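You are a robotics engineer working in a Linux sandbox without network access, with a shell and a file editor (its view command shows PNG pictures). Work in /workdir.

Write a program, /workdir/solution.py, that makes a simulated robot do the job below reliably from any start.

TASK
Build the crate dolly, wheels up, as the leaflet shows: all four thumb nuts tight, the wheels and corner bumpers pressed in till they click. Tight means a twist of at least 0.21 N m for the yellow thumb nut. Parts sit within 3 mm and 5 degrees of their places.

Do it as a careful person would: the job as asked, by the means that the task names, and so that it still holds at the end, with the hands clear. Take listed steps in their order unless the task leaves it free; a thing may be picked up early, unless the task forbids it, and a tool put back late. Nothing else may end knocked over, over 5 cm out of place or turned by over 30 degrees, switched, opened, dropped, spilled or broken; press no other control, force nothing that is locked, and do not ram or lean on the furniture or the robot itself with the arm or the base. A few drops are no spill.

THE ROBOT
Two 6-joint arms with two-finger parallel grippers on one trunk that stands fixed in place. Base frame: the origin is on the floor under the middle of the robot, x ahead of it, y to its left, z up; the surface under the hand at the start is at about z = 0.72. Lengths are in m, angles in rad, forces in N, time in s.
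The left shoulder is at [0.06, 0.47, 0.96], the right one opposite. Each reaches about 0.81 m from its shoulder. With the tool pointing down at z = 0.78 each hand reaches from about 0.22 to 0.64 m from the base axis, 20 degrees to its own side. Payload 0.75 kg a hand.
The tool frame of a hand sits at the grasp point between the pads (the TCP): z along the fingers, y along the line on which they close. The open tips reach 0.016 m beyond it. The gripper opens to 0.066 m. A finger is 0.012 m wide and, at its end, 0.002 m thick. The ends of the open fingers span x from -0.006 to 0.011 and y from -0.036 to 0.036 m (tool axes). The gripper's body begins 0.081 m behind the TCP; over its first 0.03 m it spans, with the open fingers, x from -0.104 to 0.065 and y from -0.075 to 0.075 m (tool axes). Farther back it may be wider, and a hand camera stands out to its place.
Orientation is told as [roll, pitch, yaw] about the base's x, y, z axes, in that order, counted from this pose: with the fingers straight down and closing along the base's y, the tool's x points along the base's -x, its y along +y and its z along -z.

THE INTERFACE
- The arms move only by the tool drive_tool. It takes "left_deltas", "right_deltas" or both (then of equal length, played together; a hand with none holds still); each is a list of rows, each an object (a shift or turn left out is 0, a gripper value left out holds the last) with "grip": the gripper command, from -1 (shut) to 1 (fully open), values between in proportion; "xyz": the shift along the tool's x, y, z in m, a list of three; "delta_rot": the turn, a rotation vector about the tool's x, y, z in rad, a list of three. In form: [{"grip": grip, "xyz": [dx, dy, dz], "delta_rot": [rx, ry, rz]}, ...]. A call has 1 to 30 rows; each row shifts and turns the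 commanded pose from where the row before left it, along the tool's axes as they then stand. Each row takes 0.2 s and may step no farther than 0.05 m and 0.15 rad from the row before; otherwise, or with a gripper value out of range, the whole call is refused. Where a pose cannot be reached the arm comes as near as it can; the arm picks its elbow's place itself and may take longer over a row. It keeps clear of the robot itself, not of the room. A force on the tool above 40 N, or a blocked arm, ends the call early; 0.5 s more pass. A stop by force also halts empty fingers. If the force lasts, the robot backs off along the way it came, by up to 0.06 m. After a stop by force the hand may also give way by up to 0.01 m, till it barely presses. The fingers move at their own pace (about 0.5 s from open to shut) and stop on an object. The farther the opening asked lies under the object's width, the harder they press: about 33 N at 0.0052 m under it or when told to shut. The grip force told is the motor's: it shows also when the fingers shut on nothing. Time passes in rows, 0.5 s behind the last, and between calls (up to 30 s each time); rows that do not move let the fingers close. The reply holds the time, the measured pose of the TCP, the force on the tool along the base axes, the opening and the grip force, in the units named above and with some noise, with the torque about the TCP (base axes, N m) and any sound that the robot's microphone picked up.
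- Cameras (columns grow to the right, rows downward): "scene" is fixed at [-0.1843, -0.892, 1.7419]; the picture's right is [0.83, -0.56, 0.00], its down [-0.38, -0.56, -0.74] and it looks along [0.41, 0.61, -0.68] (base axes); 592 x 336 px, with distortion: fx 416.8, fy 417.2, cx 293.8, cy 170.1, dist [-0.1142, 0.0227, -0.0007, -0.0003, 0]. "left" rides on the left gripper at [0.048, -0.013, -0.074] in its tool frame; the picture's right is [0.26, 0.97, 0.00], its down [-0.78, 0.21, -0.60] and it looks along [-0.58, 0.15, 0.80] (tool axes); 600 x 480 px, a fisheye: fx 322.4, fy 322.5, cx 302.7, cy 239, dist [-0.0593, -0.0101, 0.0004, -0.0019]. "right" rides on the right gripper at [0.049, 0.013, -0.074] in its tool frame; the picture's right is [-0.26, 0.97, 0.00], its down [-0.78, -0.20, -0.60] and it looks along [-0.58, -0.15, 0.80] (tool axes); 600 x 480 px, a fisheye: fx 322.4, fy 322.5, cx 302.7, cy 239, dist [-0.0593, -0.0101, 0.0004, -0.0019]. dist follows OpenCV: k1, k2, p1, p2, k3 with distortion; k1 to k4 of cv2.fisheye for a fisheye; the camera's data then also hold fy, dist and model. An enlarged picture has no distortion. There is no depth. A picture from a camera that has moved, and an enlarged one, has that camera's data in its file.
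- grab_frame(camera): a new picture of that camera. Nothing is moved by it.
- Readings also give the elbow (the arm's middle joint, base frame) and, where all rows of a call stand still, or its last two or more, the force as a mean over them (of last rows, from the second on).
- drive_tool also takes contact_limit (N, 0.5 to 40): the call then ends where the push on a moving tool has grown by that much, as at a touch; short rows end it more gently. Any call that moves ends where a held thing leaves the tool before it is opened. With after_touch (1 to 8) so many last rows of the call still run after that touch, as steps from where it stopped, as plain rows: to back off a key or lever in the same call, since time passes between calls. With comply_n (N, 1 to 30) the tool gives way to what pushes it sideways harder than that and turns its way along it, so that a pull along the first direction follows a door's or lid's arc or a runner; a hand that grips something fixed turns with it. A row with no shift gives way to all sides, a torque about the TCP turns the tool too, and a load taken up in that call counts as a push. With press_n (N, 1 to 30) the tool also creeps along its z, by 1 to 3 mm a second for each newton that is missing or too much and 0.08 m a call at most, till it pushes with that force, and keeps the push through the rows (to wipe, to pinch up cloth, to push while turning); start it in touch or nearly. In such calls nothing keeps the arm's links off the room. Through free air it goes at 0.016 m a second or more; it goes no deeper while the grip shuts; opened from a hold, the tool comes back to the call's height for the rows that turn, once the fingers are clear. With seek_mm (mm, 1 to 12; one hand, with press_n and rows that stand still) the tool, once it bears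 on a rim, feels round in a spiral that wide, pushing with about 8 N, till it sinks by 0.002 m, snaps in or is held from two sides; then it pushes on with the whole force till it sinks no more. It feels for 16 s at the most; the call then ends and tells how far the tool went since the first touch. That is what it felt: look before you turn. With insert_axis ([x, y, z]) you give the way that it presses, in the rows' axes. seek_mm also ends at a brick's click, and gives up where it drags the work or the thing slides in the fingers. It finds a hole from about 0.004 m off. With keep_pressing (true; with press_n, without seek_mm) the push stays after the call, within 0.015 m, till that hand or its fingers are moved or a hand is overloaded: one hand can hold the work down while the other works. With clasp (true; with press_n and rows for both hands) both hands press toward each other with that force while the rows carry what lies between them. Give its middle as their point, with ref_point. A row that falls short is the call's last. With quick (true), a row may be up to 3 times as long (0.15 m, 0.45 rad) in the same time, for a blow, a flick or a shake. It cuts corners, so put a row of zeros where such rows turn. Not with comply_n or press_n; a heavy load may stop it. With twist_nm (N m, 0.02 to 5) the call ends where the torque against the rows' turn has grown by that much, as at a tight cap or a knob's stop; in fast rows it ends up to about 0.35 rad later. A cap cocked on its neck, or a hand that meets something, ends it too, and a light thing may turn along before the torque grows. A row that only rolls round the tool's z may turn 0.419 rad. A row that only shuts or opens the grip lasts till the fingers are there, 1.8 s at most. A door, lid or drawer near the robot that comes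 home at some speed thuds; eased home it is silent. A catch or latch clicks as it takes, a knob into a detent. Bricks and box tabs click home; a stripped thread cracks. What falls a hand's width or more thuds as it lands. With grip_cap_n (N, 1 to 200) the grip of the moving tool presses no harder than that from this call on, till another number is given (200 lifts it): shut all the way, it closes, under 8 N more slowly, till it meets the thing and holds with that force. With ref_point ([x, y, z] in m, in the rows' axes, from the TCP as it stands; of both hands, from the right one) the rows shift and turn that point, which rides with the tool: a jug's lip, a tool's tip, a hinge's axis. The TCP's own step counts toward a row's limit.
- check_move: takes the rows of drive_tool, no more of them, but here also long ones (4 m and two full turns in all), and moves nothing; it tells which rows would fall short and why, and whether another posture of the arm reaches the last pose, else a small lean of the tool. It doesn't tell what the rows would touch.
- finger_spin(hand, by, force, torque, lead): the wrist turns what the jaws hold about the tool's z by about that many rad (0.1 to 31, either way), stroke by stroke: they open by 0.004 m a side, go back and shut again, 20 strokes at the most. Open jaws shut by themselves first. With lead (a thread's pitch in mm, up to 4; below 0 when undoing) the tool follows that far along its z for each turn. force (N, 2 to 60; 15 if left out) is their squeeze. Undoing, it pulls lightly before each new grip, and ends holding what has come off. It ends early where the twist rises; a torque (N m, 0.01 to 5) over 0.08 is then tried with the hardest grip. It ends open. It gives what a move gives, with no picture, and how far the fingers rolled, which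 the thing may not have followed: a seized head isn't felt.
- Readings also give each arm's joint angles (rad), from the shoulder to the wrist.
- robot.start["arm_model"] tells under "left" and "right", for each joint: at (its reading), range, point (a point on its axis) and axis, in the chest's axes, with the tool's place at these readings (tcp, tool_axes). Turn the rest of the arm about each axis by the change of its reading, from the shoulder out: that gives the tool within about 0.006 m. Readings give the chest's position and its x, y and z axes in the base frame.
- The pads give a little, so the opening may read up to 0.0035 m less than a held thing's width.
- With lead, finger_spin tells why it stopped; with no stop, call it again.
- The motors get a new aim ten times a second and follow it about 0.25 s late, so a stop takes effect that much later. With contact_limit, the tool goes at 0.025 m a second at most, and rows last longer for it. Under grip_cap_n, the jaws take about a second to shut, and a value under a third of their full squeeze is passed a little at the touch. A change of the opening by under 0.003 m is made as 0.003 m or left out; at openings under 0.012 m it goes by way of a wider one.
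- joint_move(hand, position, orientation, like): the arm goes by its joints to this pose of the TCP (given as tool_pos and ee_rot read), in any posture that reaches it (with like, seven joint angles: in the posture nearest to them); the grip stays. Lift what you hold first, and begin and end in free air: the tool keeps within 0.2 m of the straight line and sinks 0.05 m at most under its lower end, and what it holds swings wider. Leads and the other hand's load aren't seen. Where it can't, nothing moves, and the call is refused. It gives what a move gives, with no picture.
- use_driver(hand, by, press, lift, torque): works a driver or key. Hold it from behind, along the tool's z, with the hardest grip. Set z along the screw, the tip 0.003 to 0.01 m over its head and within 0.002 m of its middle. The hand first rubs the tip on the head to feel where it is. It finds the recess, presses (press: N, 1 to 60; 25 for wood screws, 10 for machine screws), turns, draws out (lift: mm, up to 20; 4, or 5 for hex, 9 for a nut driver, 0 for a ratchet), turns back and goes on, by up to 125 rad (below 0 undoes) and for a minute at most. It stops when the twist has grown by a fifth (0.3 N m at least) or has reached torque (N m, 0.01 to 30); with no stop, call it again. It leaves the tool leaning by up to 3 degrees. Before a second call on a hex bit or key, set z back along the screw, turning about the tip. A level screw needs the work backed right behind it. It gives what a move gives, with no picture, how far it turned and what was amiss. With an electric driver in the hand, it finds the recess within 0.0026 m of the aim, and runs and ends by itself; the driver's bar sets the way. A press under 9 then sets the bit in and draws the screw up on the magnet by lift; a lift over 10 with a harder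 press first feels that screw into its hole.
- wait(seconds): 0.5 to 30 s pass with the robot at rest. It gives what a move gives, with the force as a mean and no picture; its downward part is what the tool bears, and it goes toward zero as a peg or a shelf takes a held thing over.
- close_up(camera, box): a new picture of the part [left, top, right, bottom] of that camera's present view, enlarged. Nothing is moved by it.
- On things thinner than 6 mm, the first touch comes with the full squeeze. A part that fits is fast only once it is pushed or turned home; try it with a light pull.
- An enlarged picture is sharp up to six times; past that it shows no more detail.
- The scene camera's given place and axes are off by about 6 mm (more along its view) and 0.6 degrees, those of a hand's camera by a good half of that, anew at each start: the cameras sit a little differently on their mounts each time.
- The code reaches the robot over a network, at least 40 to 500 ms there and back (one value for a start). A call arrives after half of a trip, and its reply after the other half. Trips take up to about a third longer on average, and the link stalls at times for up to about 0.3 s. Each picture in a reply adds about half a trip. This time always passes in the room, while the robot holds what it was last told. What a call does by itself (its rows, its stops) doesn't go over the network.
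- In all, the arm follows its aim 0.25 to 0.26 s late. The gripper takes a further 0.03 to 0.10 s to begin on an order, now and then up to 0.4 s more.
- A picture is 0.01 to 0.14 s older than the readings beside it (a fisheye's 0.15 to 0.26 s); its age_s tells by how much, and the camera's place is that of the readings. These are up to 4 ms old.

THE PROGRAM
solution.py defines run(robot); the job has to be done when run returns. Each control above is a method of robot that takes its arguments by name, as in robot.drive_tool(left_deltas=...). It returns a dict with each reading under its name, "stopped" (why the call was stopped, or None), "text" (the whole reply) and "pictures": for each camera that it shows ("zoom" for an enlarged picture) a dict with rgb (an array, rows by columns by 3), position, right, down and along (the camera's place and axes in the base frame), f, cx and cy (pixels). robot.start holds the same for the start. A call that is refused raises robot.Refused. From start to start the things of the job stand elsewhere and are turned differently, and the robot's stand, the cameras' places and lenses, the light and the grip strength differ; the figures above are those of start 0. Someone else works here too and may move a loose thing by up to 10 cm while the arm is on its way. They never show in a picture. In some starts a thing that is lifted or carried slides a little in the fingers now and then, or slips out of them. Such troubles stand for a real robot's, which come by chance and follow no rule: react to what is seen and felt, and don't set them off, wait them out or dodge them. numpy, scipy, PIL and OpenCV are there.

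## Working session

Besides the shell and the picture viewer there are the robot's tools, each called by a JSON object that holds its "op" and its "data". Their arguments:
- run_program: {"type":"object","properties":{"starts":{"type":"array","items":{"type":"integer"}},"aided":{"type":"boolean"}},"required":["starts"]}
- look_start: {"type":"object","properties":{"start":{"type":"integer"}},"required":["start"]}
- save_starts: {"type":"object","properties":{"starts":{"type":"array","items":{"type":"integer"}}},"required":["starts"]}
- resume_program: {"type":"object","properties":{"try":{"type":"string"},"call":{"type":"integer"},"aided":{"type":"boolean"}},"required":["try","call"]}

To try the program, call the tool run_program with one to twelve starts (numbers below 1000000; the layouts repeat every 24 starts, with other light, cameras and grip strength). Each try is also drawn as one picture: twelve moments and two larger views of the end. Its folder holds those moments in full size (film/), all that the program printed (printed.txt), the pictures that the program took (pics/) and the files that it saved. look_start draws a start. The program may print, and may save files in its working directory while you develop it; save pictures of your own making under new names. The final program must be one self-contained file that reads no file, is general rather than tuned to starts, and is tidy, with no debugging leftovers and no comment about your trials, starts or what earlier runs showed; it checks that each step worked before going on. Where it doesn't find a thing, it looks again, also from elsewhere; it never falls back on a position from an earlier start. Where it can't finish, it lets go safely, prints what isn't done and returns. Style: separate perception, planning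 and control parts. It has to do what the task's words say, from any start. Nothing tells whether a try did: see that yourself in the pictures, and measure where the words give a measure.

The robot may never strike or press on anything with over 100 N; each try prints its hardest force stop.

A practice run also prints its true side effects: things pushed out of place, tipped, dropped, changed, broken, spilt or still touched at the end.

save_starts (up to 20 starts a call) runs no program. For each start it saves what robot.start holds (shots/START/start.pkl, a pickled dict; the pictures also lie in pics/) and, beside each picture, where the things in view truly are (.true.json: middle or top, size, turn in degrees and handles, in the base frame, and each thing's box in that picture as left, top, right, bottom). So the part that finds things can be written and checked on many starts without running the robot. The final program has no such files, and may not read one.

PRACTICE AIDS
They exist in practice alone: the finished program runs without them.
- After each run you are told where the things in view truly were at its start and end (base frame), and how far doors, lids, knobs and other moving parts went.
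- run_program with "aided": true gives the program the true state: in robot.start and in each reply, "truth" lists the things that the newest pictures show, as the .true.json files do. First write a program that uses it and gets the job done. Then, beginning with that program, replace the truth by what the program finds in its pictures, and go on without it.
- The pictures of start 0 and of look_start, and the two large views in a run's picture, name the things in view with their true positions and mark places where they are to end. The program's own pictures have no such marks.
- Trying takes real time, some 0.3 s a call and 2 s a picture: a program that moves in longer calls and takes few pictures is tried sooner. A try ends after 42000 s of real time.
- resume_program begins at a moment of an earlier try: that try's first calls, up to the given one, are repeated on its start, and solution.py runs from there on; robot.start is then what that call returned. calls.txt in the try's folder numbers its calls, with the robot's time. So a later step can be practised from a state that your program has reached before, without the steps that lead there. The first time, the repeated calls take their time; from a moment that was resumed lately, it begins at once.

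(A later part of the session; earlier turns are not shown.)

```bash
cd /workdir; cat src/p8_plan.py
```

```text
from p7_room import *
from p5_hand import *
from collections import Counter, namedtuple
# ======================================================================
# Planning: poses and ways for the hands
# ======================================================================

HOVER = 45 * MM
LONGEST = 0.597
MOST_ROLL = {"brace": 0.65, "nut": 0.4}


def strain(chain, tools, slack=0.0):
    """How awkward each pose is for the arm; endless where the arm cannot take it."""
    q, stretch = chain.solve(tools), chain.stretch(tools)
    lean = np.arccos(np.clip(-tools[..., 2, 2], -1, 1))
    cost = ((lean / (30 * DEG)) ** 2 + 0.5 * q[..., 3] ** 2 + 1.5 * ramp(stretch, 0.575, LONGEST)
            + ramp(stretch, 0.26, 0.18) + ramp(np.abs(q[..., 5]), 2.2, 2.9)
            + ramp(q[..., 4], 0.6, 0.3) + ramp(q[..., 4], 1.9, 2.1))
    possible = (chain.allows(q, 0.06 - 12 * slack) & (np.abs(q[..., 3]) < 1.7 + 25 * slack) & (lean < 66 * DEG + 25 * slack)
                & (np.maximum(stretch, np.linalg.norm(chain.wrist(tools) + HOVER * EZ, axis=-1) - 3 * MM) < LONGEST + slack))
    return np.where(possible, cost, np.inf)


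def pose_costs(hand, kind, tools, fingers, relief, slack=0.0):
    """The cost of coming straight down to each of these poses; the slack eases the limits once the hand is on its way."""
    level = np.abs(tools[..., 2, 1]) < MOST_ROLL.get(kind, 0.25) + 20 * slack
    costs = np.where(level, strain(hand.chain, tools, slack), np.inf)
    left = np.isfinite(costs)
    gaps = relief.gaps(tools[left], BODY_POINTS[hand.side], Relief.WIDE)
    costs[left] += np.where(gaps < 9 * MM - 1.5 * slack, np.inf, 2 * ramp(gaps, 22 * MM, 9 * MM))
    left = np.isfinite(costs)
    costs[left] += relief.crowding(tools[left], fingers, 0.5 * MM - slack)
    return costs


def grip_costs(hand, kind, frame, relief, grips=None, slack=0.0, turns=SYMMETRIES):
    """For a part at this pose: the cost of each grip (rows) in each turn about the part (columns)."""
    grips = grips or GRIPS[kind]
    tools = frame @ turns[kind] @ np.array([grip.tool for grip in grips])[:, None]
    costs = np.empty(tools.shape[:2])
    for width in {grip.width for grip in grips}:
        rows = [k for k, grip in enumerate(grips) if grip.width == width]
        costs[rows] = pose_costs(hand, kind, tools[rows], grips[rows[0]].fingers, relief, slack)
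    return costs + [[grip.cost] for grip in grips]


def within_reach(chain, tool):
    """The pose, drawn towards the shoulder if it is too far out."""
    return shifted(tool, -unit(chain.wrist(tool)) * max(0, chain.stretch(tool) - LONGEST - 3 * MM))


def route(hand, start, goal, relief):
    """Poses that take the hand and its load from start to goal, no higher than they must be; or None."""
    chain = hand.chain
    first, last = chain.solve(start), chain.solve(goal)
    count = math.ceil(max(np.abs(last - first).max() / 0.11, np.linalg.norm(goal[:3, 3] - start[:3, 3]) / 0.03, 1))
    shares = np.linspace(0, 1, count + 1)
    points, margin = [finger_points(hand.width), BODY_POINTS[hand.side]], 14 * MM
    if hand.load:
        points.append(carry(hand.load.local, PART_POINTS[hand.load.kind]))
        margin += 14 * MM * (hand.load.kind == "brace")
    points = np.vstack(points)
    for bow in (0, 0.06, 0.12, -0.06):
        tools = np.array([chain.forward(first + share * (last - first)) for share in shares])
        tools[:, :3, 3] = np.linspace(start[:3, 3], goal[:3, 3], count + 1)
        tools[:, 0, 3] -= bow * np.sin(math.pi * shares)
        lacks = np.maximum(margin - relief.gaps(tools, points, Relief.WIDE), 0)
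        rises = [lacks[max(0, k - 2):k + 3].max() for k in range(count + 1)]
        tools = [within_reach(chain, shifted(tool, rise * EZ)) for tool, rise in zip(tools, rises)]
        tools = [*line(start, tools[0], 0.02)[:-1], *tools, *line(tools[-1], goal, 0.015)]
        q = chain.solve(np.array(tools))
        if max(rises) < 0.16 and chain.allows(q, -0.05).all() and np.abs(np.diff(q, axis=0)).max() < 0.5:
            return tools


def viewpoint(hand, point, distance=0.24, swing=0.0):
    """A pose from which the hand's camera has the point in plain view; or None."""
    away = point - hand.chain.shoulder
    for pitch in range(0, 41, 10):
        tool = tool_pose((0.5 * math.atan2(away[1], away[0]) + swing) / DEG, pitch)
        tool[:3, 3] = point - tool[:3, :3] @ (distance * about_y(-20 * DEG)[:, 2] + hand.mount[:3, 3])
        if hand.chain.stretch(tool) < 0.59 and hand.chain.allows(hand.chain.solve(tool), 0.1):
            return tool


# ======================================================================
# Planning: where the deck stands while the hands work on it
# ======================================================================

BLOCK_EDGE = BLOCK_X + BLOCK_HALF[0]
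HOME = tuple(DECK_HOME[:2, 3])
NEAR_STATION = 12 * MM
STATIONS = [(x * MM, y * MM) for x in (40, 18, -50, -72, -94, -135) for y in range(-55, 56, 11)]


def lifted_deck(station, tilt):
    """On the mat: the deck's pose with its near edge raised."""
    return pose((station[0] + DECK_HALF[0], station[1], 0), about_y(tilt)) @ pose((-DECK_HALF[0], 0, DECK_THICKNESS))


def resting_deck(station):
    """On the mat: the deck lies flat, or with its near part on the braces' blocks, or wholly on them."""
    if station[0] < BLOCK_EDGE:
        return pose((*station, BLOCK_HEIGHT + SLAB))
    rise = (BLOCK_HEIGHT + SLAB - DECK_THICKNESS) * (station[0] - DECK_HALF[0] < BLOCK_EDGE)
    return lifted_deck(station, rise / (station[0] + DECK_HALF[0] - BLOCK_EDGE))


def clearances(points, start, end, extent):
    """How far the deck stays from these points of the mat, at each moment of its way between two stations."""
    offsets = points[:, None, :2] - np.linspace(start, end, 12)
    return np.maximum(extent[0] - offsets, offsets - extent[1]).max(-1).min(0)


def peg_hold(hand, pitch):
    """On the deck: the tool round the near peg on its side."""
    return tool_pose(0, pitch, (-PEG_X, math.copysign(PEG_Y, hand.chain.shoulder[1]), 2 * MM))


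def clear_of_trunk(hand, tool):
    x, _, z = carry(tool, BODY_POINTS[hand.side]).T
    return np.maximum(x - TRUNK_FRONT, z - TRUNK_TOP).min() > 6 * MM


def unease(hands, seat, mat, station):
    """How hard the work on a seat is with the deck at this station."""
    if seat.is_handle:
        return 0.0 if distance(station, HOME) < NEAR_STATION else np.inf
    deck = mat @ resting_deck(station)
    tools = deck @ seat.local @ PLAIN_GRIPS[seat.kind]
    cost = min(strain(hand.chain, tools).min() + 1.5 * (seat.local[1, 3] * hand.chain.shoulder[1] < 0)
               for hand in hands.values())
    if seat.kind == "nut":
        tools = deck @ seat.local @ SPINNING_POSES
        cost = 0.5 * min(cost, 1.5) + min(strain(hand.chain, tools).min() for hand in hands.values())
    overhang = BLOCK_EDGE - station[0] - seat.local[0, 3]
    if overhang > 0.055:
        return np.inf if seat.kind in ("nut", "wheel") else cost + 0.4
    return 0.7 * cost + 0.3 * (overhang > 0.01) if seat.kind == "wheel" else cost


# ======================================================================
# Planning: the next step of the job
# ======================================================================

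Carry = namedtuple("Carry", "cost hand part grip turn seat spot")
Fasten = namedtuple("Fasten", "cost hand seat tool")
Nudge = namedtuple("Nudge", "cost hand part start end")
Shift = namedtuple("Shift", "station pitch")
Spot = namedtuple("Spot", "carrier local plain", defaults=[False])

PRESS_OPENINGS = {"wheel": 22 * MM, "bumper": 0.0}


def spinning_pose(yaw):
    """From the nut's underside: the pads round the nut, and the middle of the wrist on its axis."""
    return tool_pose(yaw, math.asin(TIP_MIDDLE / (Chain.HAND + TIP)) / DEG, (0, 0, 5.5 * MM))


def pressing_poses(kind):
    """From the part's origin, in the deck's axes: the fingertips' lowest corners on its top."""
    top = BUMPER_HEIGHT if kind == "bumper" else math.sqrt(WHEEL_RADIUS ** 2 - (PRESS_OPENINGS[kind] / 2) ** 2)
    yaws = range(0, 360, 10) if kind == "bumper" else [base + yaw for base in (0, 180) for yaw in range(-30, 31, 10)]
    tools = [(tool_pose(yaw, pitch, (0, 0, top)), pitch) for yaw in yaws for pitch in range(-24, 49, 6)]
    return np.array([shifted(tool, -4.9 * MM * np.sign(pitch) * tool[:3, 0]) for tool, pitch in tools])


def make_spots(kind):
    """Places where a part may be put down for a while; the plain ones lie in a grid on the mat."""
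    if kind == "brace":
        return ([Spot("deck", pose(millimetres((-12, y, 4)))) for y in (-90, -65, -40, 0, 40, 65, 90)]
                + [Spot("deck", pose(millimetres((-116, 0, 0))))]
                + [Spot("mat", pose(millimetres((0, y, 0)), about_z(math.pi / 2))) for y in (-385, -245, 245, 385)])
    spots = [Spot("mat", pose((x * MM, y * MM, AXLE_REACH * (kind == "wheel")), about_z(yaw * DEG)), True)
             for x in range(-140, 141, 40) for y in range(-385, 386, 55)
             for yaw in range(0, 360, 45 if kind == "fork" else 360)]
    if kind == "wheel":
        spots += [Spot("mat", pose((*middle, WHEEL_RADIUS), about_z(math.pi / 2) @ Z_TO_X)) for middle in CHOCKS]
        return spots + [Spot("deck", pose((-14 * MM, y * MM, WHEEL_RADIUS), Z_TO_X)) for y in (-60, -20, 20, 60)]
    if kind == "fork":
        return spots + [Spot("deck", pose(millimetres((-14, y, 4)), about_z(yaw)))
                        for y in (-100, -50, 0, 50, 100) for yaw in (0, math.pi)]
    return spots + [Spot("deck", pose(millimetres((-109, y, 0)))) for y in (-75, -25, 25, 75)]


def side_spots(kind, radius):
    """Places where a round part may stand on its rim, halfway through being turned over."""
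    return [Spot("mat", pose((x * MM, y * MM, radius), about_z(yaw * DEG) @ Z_TO_X) @ pose(-MIDDLES[kind]), True)
            for x in (-110, -30, 50) for y in range(-385, 386, 55) for yaw in range(0, 360, 45)]


SPOTS = {kind: make_spots(kind) for kind in KINDS}
SIDE_SPOTS = {"nut": side_spots("nut", 14.7 * MM), "bumper": side_spots("bumper", 18 * MM)}
SPINNING_POSES = np.array([spinning_pose(yaw) for yaw in range(0, 360, 30)])
PRESSING_POSES = {kind: pressing_poses(kind) for kind in PRESS_OPENINGS}


def cheapest(steps):
    return min((step for step in steps if step and step.cost < np.inf), key=lambda step: step.cost, default=None)


class Planner:
    """Chooses each step anew from the state of the world; what has failed before costs more."""

    EXTRA_CARRY, SKEWED, EASY, HOPELESS = 3.5, 5.0, 1.8, 16.0
    MOST_REGRIPS, MOST_NUDGES = 4, 6

    def __init__(self, hands, world):
        self.hands, self.world = hands, world
        self.failures = Counter()
        self.target, self.slack, self.nudges = None, 0.0, 0

    def blame(self, step):
        if isinstance(step, Carry):
            row = GRIPS[step.part.kind].index(step.grip)
            self.failures.update([(step.part, row), (step.part, row, step.turn), (step.seat, row)])
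        elif isinstance(step, Fasten):
            self.failures[step.seat, step.hand] += 1
        elif isinstance(step, Shift):
            self.failures[step.station,] += 1
            self.target = None

    @property
    def station(self):
        return tuple((inverse(self.world.mat) @ self.world.deck)[:2, 3])

    def pick_costs(self, hand, part, relief):
        costs = grip_costs(hand, part.kind, self.world.frame(part), relief, slack=self.slack, turns=PICK_TURNS)
        costs[:, len(SYMMETRIES[part.kind]):] += self.SKEWED
        for key, count in self.failures.items():
            if key[0] is part:
                costs[key[1:]] += count
        return costs

    def seat_costs(self, hand, seat, relief):
        costs = grip_costs(hand, seat.kind, self.world.deck @ seat.local, relief, slack=self.slack).min(1)
        return costs + [self.failures[seat, row] for row in range(len(costs))] + (seat.local[0, 3] < 0) * (3 if seat.kind == "wheel" else 1)

    def carry(self, hand, part, picks, puts, seat=None, spot=None):
        picks = picks[:, :len(SYMMETRIES["brace"])] if seat and seat.kind == "brace" else picks
        totals = picks.min(1) + puts
        best = totals.argmin()
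        return Carry(totals[best] + 2 * ramp(part.score, 0.7, 0.4), hand, part, GRIPS[part.kind][best],
                     picks[best].argmin(), seat, spot)

    def free_spots(self, kind, spots, relief, way):
        """Of these spots, those with room for such a part, off this way of the deck."""
        def cost(spot):
            points = carry(spot.local, PART_POINTS[kind])[:, :2]
            if spot.carrier == "deck":
                return max(0, (np.abs(points) - DECK_HALF).max()) / (30 * MM)
            fits = (np.abs(points) < MAT_HALF - 4 * MM).all() and clearances(points, *way, extent).min() > 25 * MM
            return 1.0 * (spot.plain and kind == "wheel") if fits else np.inf

        extent, points = self.extent(), PART_POINTS[kind]
        spots = [spot for spot in spots if cost(spot) < np.inf]
        frames = np.array([self.world.carrier_frame(spot.carrier) @ spot.local for spot in spots]).reshape(-1, 4, 4)
        costs = relief.crowding(frames, points, (-3 if kind == "wheel" else -0.7) * MM) + [*map(cost, spots)]
        costs += 4 * (relief.gaps(frames, points, Relief.WIDE) < -5 * MM) * [spot.carrier == "mat" for spot in spots]
        return [(spot, frame, cost) for spot, frame, cost in zip(spots, frames, costs) if cost < np.inf]

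    def put_down(self, part, relief, onward, way):
        """The best carry to a free spot, counting what comes after; or else a step that turns the part over."""
        if part.kind == "fork" and part.local[2, 2] < 0.5:
            return self.nudge(part, relief)
        return (self.carry_to_spot(part, SPOTS[part.kind], 48 if part.kind == "fork" else 12, relief, onward, way)
                or self.carry_to_spot(part, SIDE_SPOTS.get(part.kind, ()), 64, relief, onward, way))

    def carry_to_spot(self, part, spots, count, relief, onward, way):
        spots, steps, known = self.free_spots(part.kind, spots, relief, way), [], {}
        for hand in self.hands.values():
            picks = self.pick_costs(hand, part, relief)
            for k in self.promising(hand, spots, count) if picks.min() < np.inf else ():
                spot, frame, crowding = spots[k]
                if k not in known:
                    known[k] = {h: grip_costs(h, part.kind, frame, relief).min(1) for h in self.hands.values()}
                steps.append(self.carry(hand, part, picks, known[k][hand] + crowding + onward(known[k]), spot=spot))
        return cheapest(steps)

    def promising(self, hand, spots, count):
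        """The special spots, and of the plain ones some in easy reach of this hand and some between the hands."""
        places = np.array([frame[:2, 3] for _, frame, _ in spots]).reshape(-1, 2)
        crowding = 0.1 * np.array([cost for _, _, cost in spots])
        reaches = {h: np.linalg.norm(places - h.chain.shoulder[:2], axis=1) for h in self.hands.values()}
        return {*(k for k, (spot, _, _) in enumerate(spots) if not spot.plain),
                *np.argsort(np.abs(reaches[hand] - 0.42) + crowding)[:count],
                *np.argsort(np.max(list(reaches.values()), axis=0) + crowding)[:count // 2]}

    def nudge(self, part, relief):
        """A push with the shut fingers that tips a fork over which lies on its side or on its cheeks."""
        frame, steps = self.world.frame(part), []
        if abs(frame[2, 0]) > 0.7:
            pushes = [((math.copysign(9.3, frame[2, 0]), -32, 3), -frame[:3, 2])]
        else:
            pushes = [((16.3 * side, -10, 7), -side * frame[:3, 0]) for side in (1, -1)]
        for point, way in pushes if self.nudges < self.MOST_NUDGES else ():
            tips = carry(frame, millimetres(point)) + np.outer((-9 * MM, 22 * MM), unit(way * (1, 1, 0)))
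            tools = np.array([[tool_pose(yaw, pitch, end) for end in tips]
                              for yaw in range(0, 360, 20) for pitch in range(0, 41, 10)])
            for hand in self.hands.values():
                costs = pose_costs(hand, "fork", tools, finger_points(0), relief).sum(1)
                costs += 5 * (Relief(self.world).gaps(tools[:, 0], finger_points(0), Relief.TIGHT) < 0)
                steps.append(Nudge(2 * self.EXTRA_CARRY + costs.min(), hand, part, *inverse(frame) @ tools[costs.argmin()]))
        return cheapest(steps)

    def spot_for_load(self, hand):
        """The nearest spot at which the hand can put down what it holds, as it holds it; or None."""
        relief, part = Relief(self.world), hand.load
        grips = [Grip(inverse(part.local), hand.width)]
        for spots in (SPOTS[part.kind], SIDE_SPOTS.get(part.kind, ())):
            step = cheapest(Carry(grip_costs(hand, part.kind, frame, relief, grips).min() + crowding
                                  + 5 * distance(frame[:3, 3], hand.tool[:3, 3]), hand, part, grips[0], 0, None, spot)
                            for spot, frame, crowding in self.free_spots(part.kind, spots, relief, (self.station,) * 2))
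            if step:
                return step

    def put_away(self, part, way):
        def onward(costs):
            return 0.5 * min(cost.min() for cost in costs.values()) if part.kind != "brace" else 0

        return self.put_down(part, Relief(self.world, [part]), onward, way)

    def robbery(self, part, seat):
        """The cost of taking a part across the deck from a side that needs it."""
        side = np.sign(part.local[1, 3])
        needed = sum(other.kind == part.kind and not other.part and other.local[1, 3] * side > 0
                     for other in self.world.seats)
        spare = sum(other.local[1, 3] * side > 0 for other in self.world.loose(part.kind)) - needed
        return 1.5 * self.EXTRA_CARRY * (part.carrier == "mat" and seat.local[1, 3] * side < 0 and spare < 1)

    def bring(self, parts, seats):
        """The best carry of one of these parts towards one of these seats: straight there, or by way of a new grip."""
        options = []
        for part in parts:
            relief = Relief(self.world, [part])
            puts = {hand: {seat: self.seat_costs(hand, seat, relief) for seat in seats} for hand in self.hands.values()}
            steps = []
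            for hand in self.hands.values():
                picks = self.pick_costs(hand, part, relief)
                steps += [self.carry(hand, part, picks, costs + self.robbery(part, seat), seat)
                          for seat, costs in puts[hand].items()]
            onward = {hand: np.min([costs + self.robbery(part, seat) for seat, costs in puts[hand].items()], axis=0)
                      for hand in puts}
            options.append((part, relief, onward, cheapest(steps)))
        direct = cheapest(option[3] for option in options)
        if direct and direct.cost < 2 * self.EXTRA_CARRY:
            return direct
        return cheapest([direct] + [self.put_down(
            part, relief, lambda costs: self.EXTRA_CARRY + min((costs[h] + puts[h]).min() for h in puts),
            (self.station,) * 2) for part, relief, puts, _ in options if part.regrips < self.MOST_REGRIPS])

    def fasten(self, seat):
        relief, steps = Relief(self.world, [seat.part]), []
        frame = self.world.deck @ pose(seat.local[:3, 3])
        for hand in self.hands.values():
            if seat.kind == "nut":
                tools = SPINNING_POSES
                costs = strain(hand.chain, frame @ tools)
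            else:
                tools = PRESSING_POSES[seat.kind]
                costs = pose_costs(hand, seat.kind, frame @ tools, finger_points(PRESS_OPENINGS[seat.kind]), relief)
                for k in np.flatnonzero(np.isfinite(costs)):
                    costs[k] += (hand.chain.jacobian(hand.chain.solve(frame @ tools[k]))[2, 3] / 0.015) ** 2
            steps.append(Fasten(costs.min() + self.failures[seat, hand], hand, seat, tools[costs.argmin()]))
        return cheapest(steps)

    def blocks(self, part, seat):
        """Whether a loose part lies on a seat or close to it."""
        points = carry(self.world.deck @ seat.local, PART_POINTS[seat.kind])
        return part.carrier == "deck" and self.world.body(part).distance(points).min() < 4 * MM

    def work(self, seats):
        """The best step on these seats with the deck where it is; what lies in their way goes first."""
        empty = [seat for seat in seats if not seat.part]
        for part in self.world.loose():
            if any(self.blocks(part, seat) for seat in seats) and part.regrips < self.MOST_REGRIPS:
                step = empty and part.kind == empty[0].kind and self.bring([part], empty)
                step = step or self.put_away(part, (self.station,) * 2)
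                if step and step.cost < self.HOPELESS:
                    return step
        step = cheapest(self.fasten(seat) for seat in seats if seat.part)
        return step or (self.bring(self.world.loose(empty[0].kind), empty) if empty else None)

    def extent(self):
        """The corners of the deck with the loose parts that ride on it."""
        points = np.vstack([-DECK_HALF, DECK_HALF, *(carry(part.local, PART_POINTS[part.kind])[:, :2]
                                                     for part in self.world.loose() if part.carrier == "deck")])
        return points.min(0), points.max(0)

    def in_the_way(self, station):
        """The parts on the mat that the deck would come too close to, and those that it would take out of reach."""
        def hinders(part):
            if part.carrier == "deck":
                return self.reaches(part, self.station) and not self.reaches(part, station)
            gaps = clearances(carry(part.local, PART_POINTS[part.kind]), self.station, station, extent)
            return gaps.min() < min(14 * MM, gaps[0] - 1 * MM)

        extent = self.extent()
        return [part for part in self.world.loose() if hinders(part)]

    def peg_pitch(self, station):
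        """A pitch with which the hands can hold the near pegs here and at the station; or None."""
        decks = self.world.deck, self.world.mat @ resting_deck(station)
        for pitch in (8, 0, -8, -15, -22):
            tools = [(hand, deck @ peg_hold(hand, pitch)) for hand in self.hands.values() for deck in decks]
            if all(clear_of_trunk(hand, tool) and strain(hand.chain, tool, 2 * MM) < np.inf for hand, tool in tools):
                return pitch

    def worth(self, station, stages):
        """How much of the job can be done in its order at this station, less what it takes to get there."""
        worth = -2.0 * len(self.in_the_way(station)) - 6 * np.abs(np.subtract(station, HOME)).sum()
        for seats in stages:
            costs = np.array([unease(self.hands, seat, self.world.mat, station) for seat in seats])
            worth += np.maximum(3 - costs, 0).sum()
            if costs.max() > self.EASY:
                break
        return worth

    def shift(self, station):
        """The next step that takes the deck to this station."""
        self.target = station
        parts = self.in_the_way(station)
        if not parts:
            return Shift(station, self.peg_pitch(station))
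        if all(part.regrips < self.MOST_REGRIPS for part in parts):
            return cheapest(self.put_away(part, (self.station, station)) for part in parts)

    def reaches(self, part, station):
        """Whether a hand can get at a part that rides on the deck, with the deck at this station."""
        frame = self.world.mat @ resting_deck(station) @ part.local
        tools = frame @ SYMMETRIES[part.kind][:, None] @ np.array([grip.tool for grip in GRIPS[part.kind]])
        return any(np.isfinite(strain(hand.chain, tools)[np.abs(tools[..., 2, 1]) < 0.25]).any()
                   for hand in self.hands.values())

    def move_deck(self, stages, helps):
        """The next step that takes the deck to the best of the stations that help; or None."""
        stations = [station for station in STATIONS if self.failures[station,] < 2 and helps(station)
                    and distance(station, self.station) > NEAR_STATION and self.peg_pitch(station) is not None]
        for station in sorted(stations, key=lambda station: -self.worth(station, stages))[:4]:
            step = self.shift(station)
            if step:
                return step
        self.target = None

    def next_step(self, stages):
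        """The next step towards the open seats, given stage by stage; or None if there is none."""
        def eases_work(station):
            return any(unease(self.hands, seat, self.world.mat, station) < min(self.EASY - 0.2, cost - 0.4)
                       for seat, cost in costs.items())

        def fetches_part(station):
            return any(self.reaches(part, station) and not self.reaches(part, self.station)
                       for part in self.world.loose(stages[0][0].kind) if part.carrier == "deck")

        if self.target and distance(self.target, self.station) > NEAR_STATION and self.peg_pitch(self.target) is not None:
            step = self.shift(self.target)
            if step:
                return step
        self.target = None
        costs = {seat: unease(self.hands, seat, self.world.mat, self.station) for seat in stages[0]}
        return (self.work([seat for seat in stages[0] if costs[seat] < self.EASY])
                or self.move_deck(stages, eases_work)
                or self.work([seat for seat in stages[0] if costs[seat] < np.inf])
                or self.move_deck(stages, fetches_part))
```

```bash
cd /workdir; cat src/p6_sight.py
```

```text
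from p0_base import *
from p1b_kit import *
from p3_view import *
from p4b_world import *
from p5_hand import *
# ======================================================================
# Perception: finding the deck and the parts
# ======================================================================

TABLE_LOW, TABLE_HIGH = np.array([0.225, -0.70]), np.array([0.80, 0.64])


def table_grid(cell, low=TABLE_LOW, high=TABLE_HIGH):
    xs, ys = np.meshgrid(np.arange(low[0], high[0], cell), np.arange(low[1], high[1], cell), indexing="ij")
    return np.stack([xs, ys, np.full_like(xs, MAT_TOP)], -1)


def rectangles(votes, grid, half, rim, yaws):
    """For each yaw: the best match and its pose, for a rectangle with votes for it inside and against it on its rim."""
    cell, reach = grid[1, 0, 0] - grid[0, 0, 0], math.hypot(*half) + 2 * rim
    around = table_grid(cell, (-reach, -reach), (reach + cell / 2,) * 2)
    for yaw in yaws:
        beyond = (np.abs(around @ about_z(yaw * DEG))[..., :2] - half).max(-1)
        pattern = np.where(beyond < 0, 1, np.where(beyond < rim, -1, 0)).astype(np.float32)
        match = cv2.filter2D(np.float32(votes), -1, pattern / np.abs(pattern).sum(), borderType=cv2.BORDER_CONSTANT)
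        yield match.max(), pose(grid.reshape(-1, 3)[match.argmax()], about_z(yaw * DEG))


def best_of(scored):
    return max(scored, key=lambda item: item[0], default=(0.0, None))


def find_deck(views):
    """The pose of the blue rectangle of the deck's size."""
    grid = table_grid(5 * MM, TABLE_LOW - 0.08) + DECK_THICKNESS * EZ
    votes, voters = np.zeros(grid.shape[:2]), np.zeros(grid.shape[:2])
    for view in views:
        pixels = view.project(grid)
        blue = view.sample(view.colour("blue"), pixels)
        seen = view.sees(grid.reshape(-1, 3)).reshape(blue.shape)
        seen &= (blue > 0.5) | (view.sample(view.tone, pixels).mean(2) > 4.2)
        votes += seen * (2 * blue - 1)
        voters += seen
    return best_of(rectangles(votes / np.maximum(voters, 1), grid, DECK_HALF, 0.035, range(-45, 46, 3)))[1]


def resting(kind, tilts, turns, period=2 * math.pi, axis=EY):
    """Poses of a part that lies on the plane z = 0 with its middle over the origin."""
    points = SHAPES[kind].edges[:, :3]
    middle = (points.min(0) + points.max(0)) / 2
    poses = []
    for tilt in tilts:
        for yaw in np.arange(turns) * period / turns:
            axes = about_z(yaw) @ turn(axis * tilt * DEG)
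            poses.append(pose(np.r_[-(axes @ middle)[:2], -(points @ axes[2]).min()], axes))
    return poses


class Looks:
    """How to find one kind of part: its colour, the size and height of that patch, and the ways it may lie."""

    def __init__(self, colour, size, height, least, shown, reach=0.0, level=(), leaning=(), fallen=()):
        self.colour, self.size, self.height, self.least, self.shown = colour, size, height, least, shown
        self.level, self.leaning, self.fallen = level, leaning, fallen
        self.shifts = table_grid(3.6 * MM, (-reach, -reach), (reach + MM,) * 2).reshape(-1, 3) * (1, 1, 0)


LOOKS = {
    "brace": Looks("light", 0.02, 0.010, 0.9, 0.45),
    "fork": Looks("brass", 0.018, 0.012, 0.25, 0.38, 0.036, resting("fork", [0], 36),
                  fallen=resting("fork", [90, -90], 24) + resting("fork", [147], 24, axis=EX)),
    "nut": Looks("yellow", 0.013, 0.014, 0.3, 0.45, 0.011, resting("nut", [0], 1), resting("nut", [36], 12),
                 resting("nut", [90], 10)),
    "wheel": Looks("red", 0.015, 0.027, 0.1, 0.45, 0.018,
                   resting("wheel", [0], 1) + resting("wheel", [90], 12, math.pi), resting("wheel", [30], 10)),
    "bumper": Looks("dark", 0.016, 0.013, 0.7, 0.6, 0.011, resting("bumper", [0], 1), resting("bumper", [15], 8),
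                    resting("bumper", [90], 10)),
}
FACES = {"nut": ((NUT_HEIGHT, 6 * MM), np.arange(6.2, 11.5, 0.4) * MM),
         "bumper": ((BUMPER_HEIGHT, 0.0), np.arange(4, 10, 0.4) * MM)}
SWINGS = {"brace": 0.08 * np.arange(1, 5), "fork": 0.2 * np.arange(1, 5)}


def is_overturned(view, kind, frame):
    """Whether a level nut or bumper shows its other face than this pose has it; only the underside bears a ring."""
    if kind not in FACES or abs(frame[2, 2]) < 0.9 or distance(frame[:3, 3], view.eye) > 0.24:
        return False
    (top, underside), radii = FACES[kind]
    upright = frame[2, 2] > 0
    points = carry(frame, [circle(radius, top if upright else underside, 32) for radius in radii])
    tone = view.sample(view.tone, view.project(points)).mean(2)
    steps = np.abs(tone[4:] - tone[:-4]).max(0)[view.sees(points[-1])]
    return len(steps) > 12 and (np.median(steps) > 0.08) == upright


def spreads(along, up, lean, yaw):
    return np.array([along * MM, along * MM, up * MM, lean, lean, yaw])


class Sight:
    """Takes pictures with the hands and keeps the belief and the world up to date with them."""

    PLAIN, SHOWN, FAINT, GONE = 0.43, 0.36, 0.29, 0.2
    RANGE = 0.36

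    def __init__(self, rig, world):
        self.rig, self.belief, self.world = rig, rig.belief, world
        self.calibrated = set()
        for side, hand in rig.hands.items():
            view = View(rig.robot.start["pictures"][side])
            hand.given_mount = hand.mount = inverse(read_pose(rig.robot.start, side)) @ view.frame

    def take(self, hand, picture=None):
        view = View(picture or self.rig.robot.grab_frame(camera=hand.side)["pictures"][hand.side])
        hand.note(view.frame @ inverse(hand.given_mount))
        self.place(hand, view)
        return view

    def place(self, hand, view):
        tool = hand.tool
        view.frame, view.hand = tool @ hand.mount, hand
        view.blockers = finger_bodies(tool, hand.width + 0.5 * MM, 2.5 * MM)

    def calibrate(self, view):
        """Find how the camera sits on its mount from where it shows the fingers."""
        hand = view.hand
        view.frame, view.blockers = hand.mount, []
        fit = fit_bodies(view, finger_bodies(np.eye(4), hand.width, -0.3 * MM), hand.mount[:3, 3],
                         spreads(3, 3, 0.004, 0.004))
        note("calibrate", hand.side, fit.support, fit.twist * 1000)  #D
        if fit.support > self.SHOWN:
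            hand.mount = inverse(fit.motion) @ hand.mount
            self.calibrated.add(hand.side)
        self.place(hand, view)

    def anchor(self, view, name, doubt=3):
        """Fit the mat or the deck, and learn from it where it and the hand are."""
        seated = [part for part in self.world.parts if part.seat] if name == "deck" else []
        bodies = [self.world.body(name), *(self.world.body(part, weight=0.4) for part in seated)]
        others = self.world.bodies(2.5 * MM, without=(name, *seated))
        hand, pivot = view.hand, view.hand.tool[:3, 3]
        fit = fit_bodies(view, bodies, pivot, np.linalg.cholesky(self.belief.spread(hand.side, name, pivot, doubt)), others)
        if fit.count < 40 or fit.support < self.SHOWN:
            note("  anchor", name, "FAILED", fit.support, fit.count) if fit.count >= 40 else None  #D
            return False
        used = self.belief.learn(hand.side, name, fit)  #D
        #R self.belief.learn(hand.side, name, fit)
        note("  anchor", name, fit.support, fit.count, fit.twist * 1000, "doubt %d" % used if used else "")  #D
        self.place(hand, view)
        return True

    def look(self, hand):
        view = self.take(hand)
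        if hand.side not in self.calibrated and not hand.load:
            self.calibrate(view)
        view.shows_deck, view.shows_mat = self.anchor(view, "deck"), self.anchor(view, "mat")
        return view

    def look_at_deck(self, hand):
        """A look that must find the deck, even if it has been pushed a little."""
        view = self.look(hand)
        if not view.shows_deck:
            self.belief.loosen("deck", spreads(4, 1, 0.01, 0.03))
            if not self.anchor(view, "deck", doubt=8):
                self.world.deck_found = False
                raise Trouble("the deck is not where it was")
        return view

    def refit(self, view, part, spread, frame=None):
        """The part's pose near the given or the known one, and the share of its outline that bears it out."""
        frame = self.world.frame(part) if frame is None else frame
        fit = fit_bodies(view, [Body(SHAPES[part.kind], frame)], carry(frame, MIDDLES[part.kind]), spread,
                         self.world.bodies(without=(part,)))
        note("  refit", part.kind, fit.support, fit.count, fit.twist * 1000)  #D
        show(view, part.kind, [Body(SHAPES[part.kind], fit.motion @ frame)], self.world.bodies(without=(part,)))  #D
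        return fit.motion @ frame, fit.support * (fit.count > 15)

    def on_level_ground(self, kind, frame):
        points = carry(frame, PART_POINTS[kind])
        return np.ptp(self.world.ground(points)) < 1 * MM and not self.world.over_deck(points).any()

    def levelled(self, kind, frame):
        """The pose, put right if the part lies almost level on level ground."""
        for way in (EZ, -EZ, unit(frame[:3, 2] * (1, 1, 0)))[:3 if kind == "wheel" else 2]:
            if angle_between(frame[:3, 2], way) < 0.1:
                frame = twisted(frame, np.r_[0, 0, 0, turn_vector(turn_onto(frame[:3, 2], way))], carry(frame, MIDDLES[kind]))
                gap = carry(frame, SHAPES[kind].edges[:, :3])[:, 2].min() - self.world.ground(frame[:3, 3])
                return shifted(frame, -gap * EZ) if abs(gap) < 5 * MM else frame
        return frame

    def right_way_up(self, view, kind, frame, support, others):
        """The pose that was fitted, or that of the part turned over if the view shows it so."""
        if support < self.PLAIN or not is_overturned(view, kind, frame):
            return frame
        note("  OVERTURNED", kind, frame[:3, 3] * 1000, frame[2, 2])  #D
        frame = self.levelled(kind, frame @ pose((0, 0, FACES[kind][0][0]), DOWN))
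        return self.rated(view, kind, frame, others, spreads(4, 2, 0.03, 0.03))[1]

    def locate(self, view, part, within):
        """Refit a loose part that the hand is to take; False if it is not there."""
        frame = self.world.frame(part)
        if self.on_level_ground(part.kind, frame) or part.kind == "brace":
            spread = spreads(within, 0.4 * within + 0.5, 0.01, 0.015 * within)
            frame, support = self.refit(view, part, spread, self.levelled(part.kind, frame))
        else:
            frame, support = self.refit(view, part, spreads(within, 0.5 * within + 0.5, 0.03 * within, 0.015 * within))
        if support > self.FAINT:
            self.world.put(part, self.right_way_up(view, part.kind, frame, support, self.world.bodies(without=(part,))))
        return support > self.FAINT

    def locate_load(self, view, within):
        """Refit the part in the hand, which can only have slid or swung between the pads; False if it does not show."""
        part, tool = view.hand.load, view.hand.tool

        def fitted(within, swing=0.0):
            frame = twisted(self.world.frame(part), np.r_[0, 0, 0, swing * tool[:3, 1]], carry(tool, PADS))
            spread = np.zeros((6, 6))
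            spread[:3, :3] = tool[:3, :3] * np.array([within, 0.6, within]) * MM
            spread[3:, 3:] = tool[:3, :3] * np.array([0.015, 0.025 * within, 0.012])
            spread[:3, 3:] = np.cross(spread[3:, 3:].T, carry(frame, MIDDLES[part.kind]) - tool[:3, 3]).T
            frame, support = self.refit(view, part, spread, frame)
            return support - 0.08 * (swing != 0), frame

        support, frame = fitted(within)
        if support < self.PLAIN:
            swings = SWINGS.get(part.kind, 0.25 * np.arange(1, 6))
            support, frame = best_of([(support + 0.02, frame), fitted(3 * within),
                                      *(fitted(3, swing) for swing in (*swings, *-swings))])
        if support > self.FAINT:
            self.world.put(part, frame, view.hand.side)
        return support > self.FAINT

    def share_seen(self, view, kind, frame, others):
        """How much of a part at this pose nothing hides."""
        return view.sees(carry(frame, SHAPES[kind].outline(carry(inverse(frame), view.eye))[0][::5]), others).mean()

    def from_above(self, view, kind, others=()):
        """A grid over the table, the cells that are seen, and how far each stands out in this kind's colour."""
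        looks, cell = LOOKS[kind], 4 * MM
        middle = np.clip(view.eye[:2], TABLE_LOW, TABLE_HIGH)
        grid = table_grid(cell, np.maximum(TABLE_LOW - 0.04, middle - 0.36), np.minimum(TABLE_HIGH, middle + 0.36))
        grid[..., 2] = self.world.ground(grid) + looks.height
        seen = view.sees(grid.reshape(-1, 3), others).reshape(grid.shape[:2]).astype(np.float32)
        colour = view.sample(view.colour(looks.colour), view.project(grid))
        inner, outer = (cv2.GaussianBlur(colour * seen, (0, 0), size) / (cv2.GaussianBlur(seen, (0, 0), size) + 1e-3)
                        for size in (0.5 * looks.size / cell, 1.8 * looks.size / cell))
        return grid, seen, (inner - outer) * seen

    def patches(self, view, kind):
        """Places on the table that stand out in the colour of this kind of part."""
        grid, _, contrast = self.from_above(view, kind)
        peaks = (contrast > LOOKS[kind].least) & (contrast >= cv2.dilate(contrast, np.ones((9, 9), np.uint8)))
        peaks &= (carry(inverse(self.world.mat), grid)[..., 0] < MAT_HALF[0] + 0.075) & (grid[..., 0] > TABLE_LOW[0])
        return grid[peaks][np.argsort(-contrast[peaks])]

    def find_brace(self, view):
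        """The score and the pose of a bar of a brace's size that is light, or that hides the blue of the deck."""
        grid, seen, contrast = self.from_above(view, "brace", self.world.bodies(5 * MM, without=("deck",)))
        hides_deck = (0.6 - view.sample(view.colour("blue"), view.project(grid))) * seen * self.world.over_deck(grid)
        bars = [frame for votes in (np.clip(contrast, -0.5, 0.5), hides_deck) for _, frame in
                sorted(rectangles(votes, grid, BRACE_HALF, 0.012, range(0, 180, 3)), key=lambda bar: -bar[0])[:2]]
        spread = np.array([6 * MM, 20 * MM, 6 * MM, 0.05, 0.2, 0.03])
        return best_of(self.rated(view, "brace", shifted(frame, -4 * MM * EZ), self.world.bodies(),
                                  np.kron(np.eye(2), frame[:3, :3]) * spread) for frame in bars)

    def rated(self, view, kind, frame, others, spread, search=True):
        """The score and the pose of the best fit near this pose."""
        fit = fit_bodies(view, [Body(SHAPES[kind], frame)], carry(frame, MIDDLES[kind]), spread, others, search)
        return fit.support * min(1, 1.3 * self.share_seen(view, kind, fit.motion @ frame, others)), fit.motion @ frame

    def best_pose(self, view, kind, ground, rests, others):
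        """The best fit of a part that lies near this point in one of these ways."""
        shifts, trials = LOOKS[kind].shifts, []
        for rest in rests:
            frame = shifted(rest, ground)
            outline = Outline(view, [Body(SHAPES[kind], frame)], spacing=5.0)
            if len(outline) > 10:
                outline.thin_out(70, np.random.default_rng(0))
                moves = view.project(outline.points[:, None] + shifts) - outline.pixels[:, None]
                scores = outline.scores(moves.astype(np.float32), 4)
                trials.append((scores.max(), shifted(frame, shifts[scores.argmax()])))
        frames = [frame for _, frame in sorted(trials, key=lambda trial: -trial[0])[:3]]
        tight, wide = spreads(3.2, 1.5, 0.03, 0.1), spreads(3.2, 4, 0.12, 0.1)
        return best_of(self.rated(view, kind, frame, others, tight if self.on_level_ground(kind, frame) else wide, False)
                       for frame in frames)

    def identify(self, view, kind, point, without, thorough):
        """The score and the pose of a part of this kind near the point: on the ground, or on top of something."""
        looks, world = LOOKS[kind], self.world
        others = [body for body in world.bodies(without=without) if distance(body.frame[:2, 3], point[:2]) < 0.3]
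        at_edge = world.over_mat(point, 0.03) and not world.over_mat(point, -0.03)
        ways = [(looks.level, 0.0), (looks.leaning, 0.03), (looks.fallen, 0.07)][:3 if thorough else 1 + at_edge]
        best = (0.0, None)
        for lift in (0, 10, 26)[:3 if thorough and world.over_deck(point) else 1]:
            ground = point + (view.eye - point) * lift * MM / (view.eye - point)[2] - looks.height * EZ
            for rests, handicap in ways:
                if best[0] < looks.shown + 0.25 and (handicap == 0 or best[0] > 0.1):
                    score, frame = self.best_pose(view, kind, ground, rests, others)
                    best = best_of([best, (score - handicap - 0.002 * lift, frame)])
        return best[0], self.right_way_up(view, kind, best[1], best[0], others)

    def recheck(self, view, part):
        """Refit a loose part that should be in plain view, and forget it if it is not there."""
        frame = self.world.frame(part)
        if distance(frame[:3, 3], view.eye) > 0.8 * self.RANGE or not (view.shows_deck or view.shows_mat):
            return
        share = self.share_seen(view, part.kind, frame, self.world.bodies(without=(part,)))
        if share > 0.75:
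            frame, support = self.refit(view, part, spreads(4, 1.5, 0.02, 0.04))
            if support < self.GONE:
                note("FORGET", part.kind, frame[:3, 3] * 1000)  #D
                self.world.forget(part)
            elif support * share > 0.85 * part.score:
                self.world.put(part, frame)
                part.score = max(part.score, support * share)

    def admit(self, kind, score, frame):
        """Add a part that was found, unless a surer one is in that place."""
        world, new, part = self.world, Body(SHAPES[kind], frame), Part(kind, "mat", frame, score)
        world.put(part, frame)
        seats = [seat for seat in world.seats
                 if part.carrier == "deck" and seat.kind == kind and not seat.part and seat.holds(part.local)]
        rivals = [other for other in (world.loose() if seats else world.parts) if other not in world.held() and min(
            new.distance(carry(world.frame(other), CORES[other.kind])).min(),
            world.body(other).distance(carry(frame, CORES[kind])).min()) < 0]
        if any(other.seat or other.score - LOOKS[other.kind].shown > score - LOOKS[kind].shown for other in rivals):
            return
        world.parts = [other for other in world.parts if other not in rivals] + [part]
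        note("ADMIT", kind, score, frame[:3, 3] * 1000, "tilt %.0f" % (angle_between(frame[:3, 2], EZ) / DEG), [seat.name for seat in seats])  #D
        for seat in seats:
            world.seat(part, seat, max(0, seat.misfit(part.local)[1]) * (kind == "nut"))

    def on_seats(self, view, kind):
        """The fits of parts that may sit unknown on their seats."""
        for seat in self.world.seats:
            frame = self.world.deck @ seat.local
            if seat.kind == kind and not seat.part and distance(frame[:3, 3], view.eye) < 0.8 * self.RANGE:
                yield best_of(self.rated(view, kind, shifted(frame, rise * EZ), self.world.bodies(),
                                         spreads(1, 2, 0.015, 0.015)) for rise in {0.0, UNFASTENED[kind]})

    def sightings(self, view, kind, thorough):
        """The scores and the poses of what may be parts of this kind that are not surely known yet."""
        world = self.world
        if thorough:
            yield from self.on_seats(view, kind)
        if kind == "brace":
            yield self.find_brace(view)
            return
        for point in self.patches(view, kind):
            unsure = [part for part in world.loose() if part.score < LOOKS[part.kind].shown + 0.12]
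            known = [world.body(part, -1 * MM if thorough and part.kind != kind else 5 * MM)
                     for part in world.parts if part not in unsure]
            if kind == "bumper":
                known.append(Body(SHAPES["fixtures"], world.mat, 8 * MM))
            if distance(point, view.eye) < self.RANGE and view.sees(point[None], known)[0]:
                yield self.identify(view, kind, point, unsure, thorough)

    def scan(self, view, kinds=KINDS[1:], thorough=False):
        """Bring the list of parts up to date with a view."""
        for part in self.world.loose():
            self.recheck(view, part)
        for kind in kinds:
            for score, frame in self.sightings(view, kind, thorough):
                if score > LOOKS[kind].shown and frame[0, 3] > TABLE_LOW[0] + 0.01:
                    self.admit(kind, score, frame)

    def place_deck_and_mat(self, pictures):
        """A first guess from the start's pictures: the deck on the mat, and the braces on their blocks."""
        views = [self.take(hand, pictures[side]) for side, hand in self.rig.hands.items()]
        deck = find_deck([*views, View(pictures["scene"])])
        self.belief.place("deck", deck, spreads(15, 0.3, 0.001, 0.04))
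        self.belief.place("mat", deck @ inverse(DECK_HOME), spreads(3, 0.3, 0.0005, 0.005))
        self.belief.tie("mat", "deck", (1, 1, 0, 0, 0, 1))
        for side in (1, -1):
            self.world.parts.append(Part("brace", "mat", pose((BLOCK_X, side * BRACE_HOME, BLOCK_HEIGHT)), 0.6))
```

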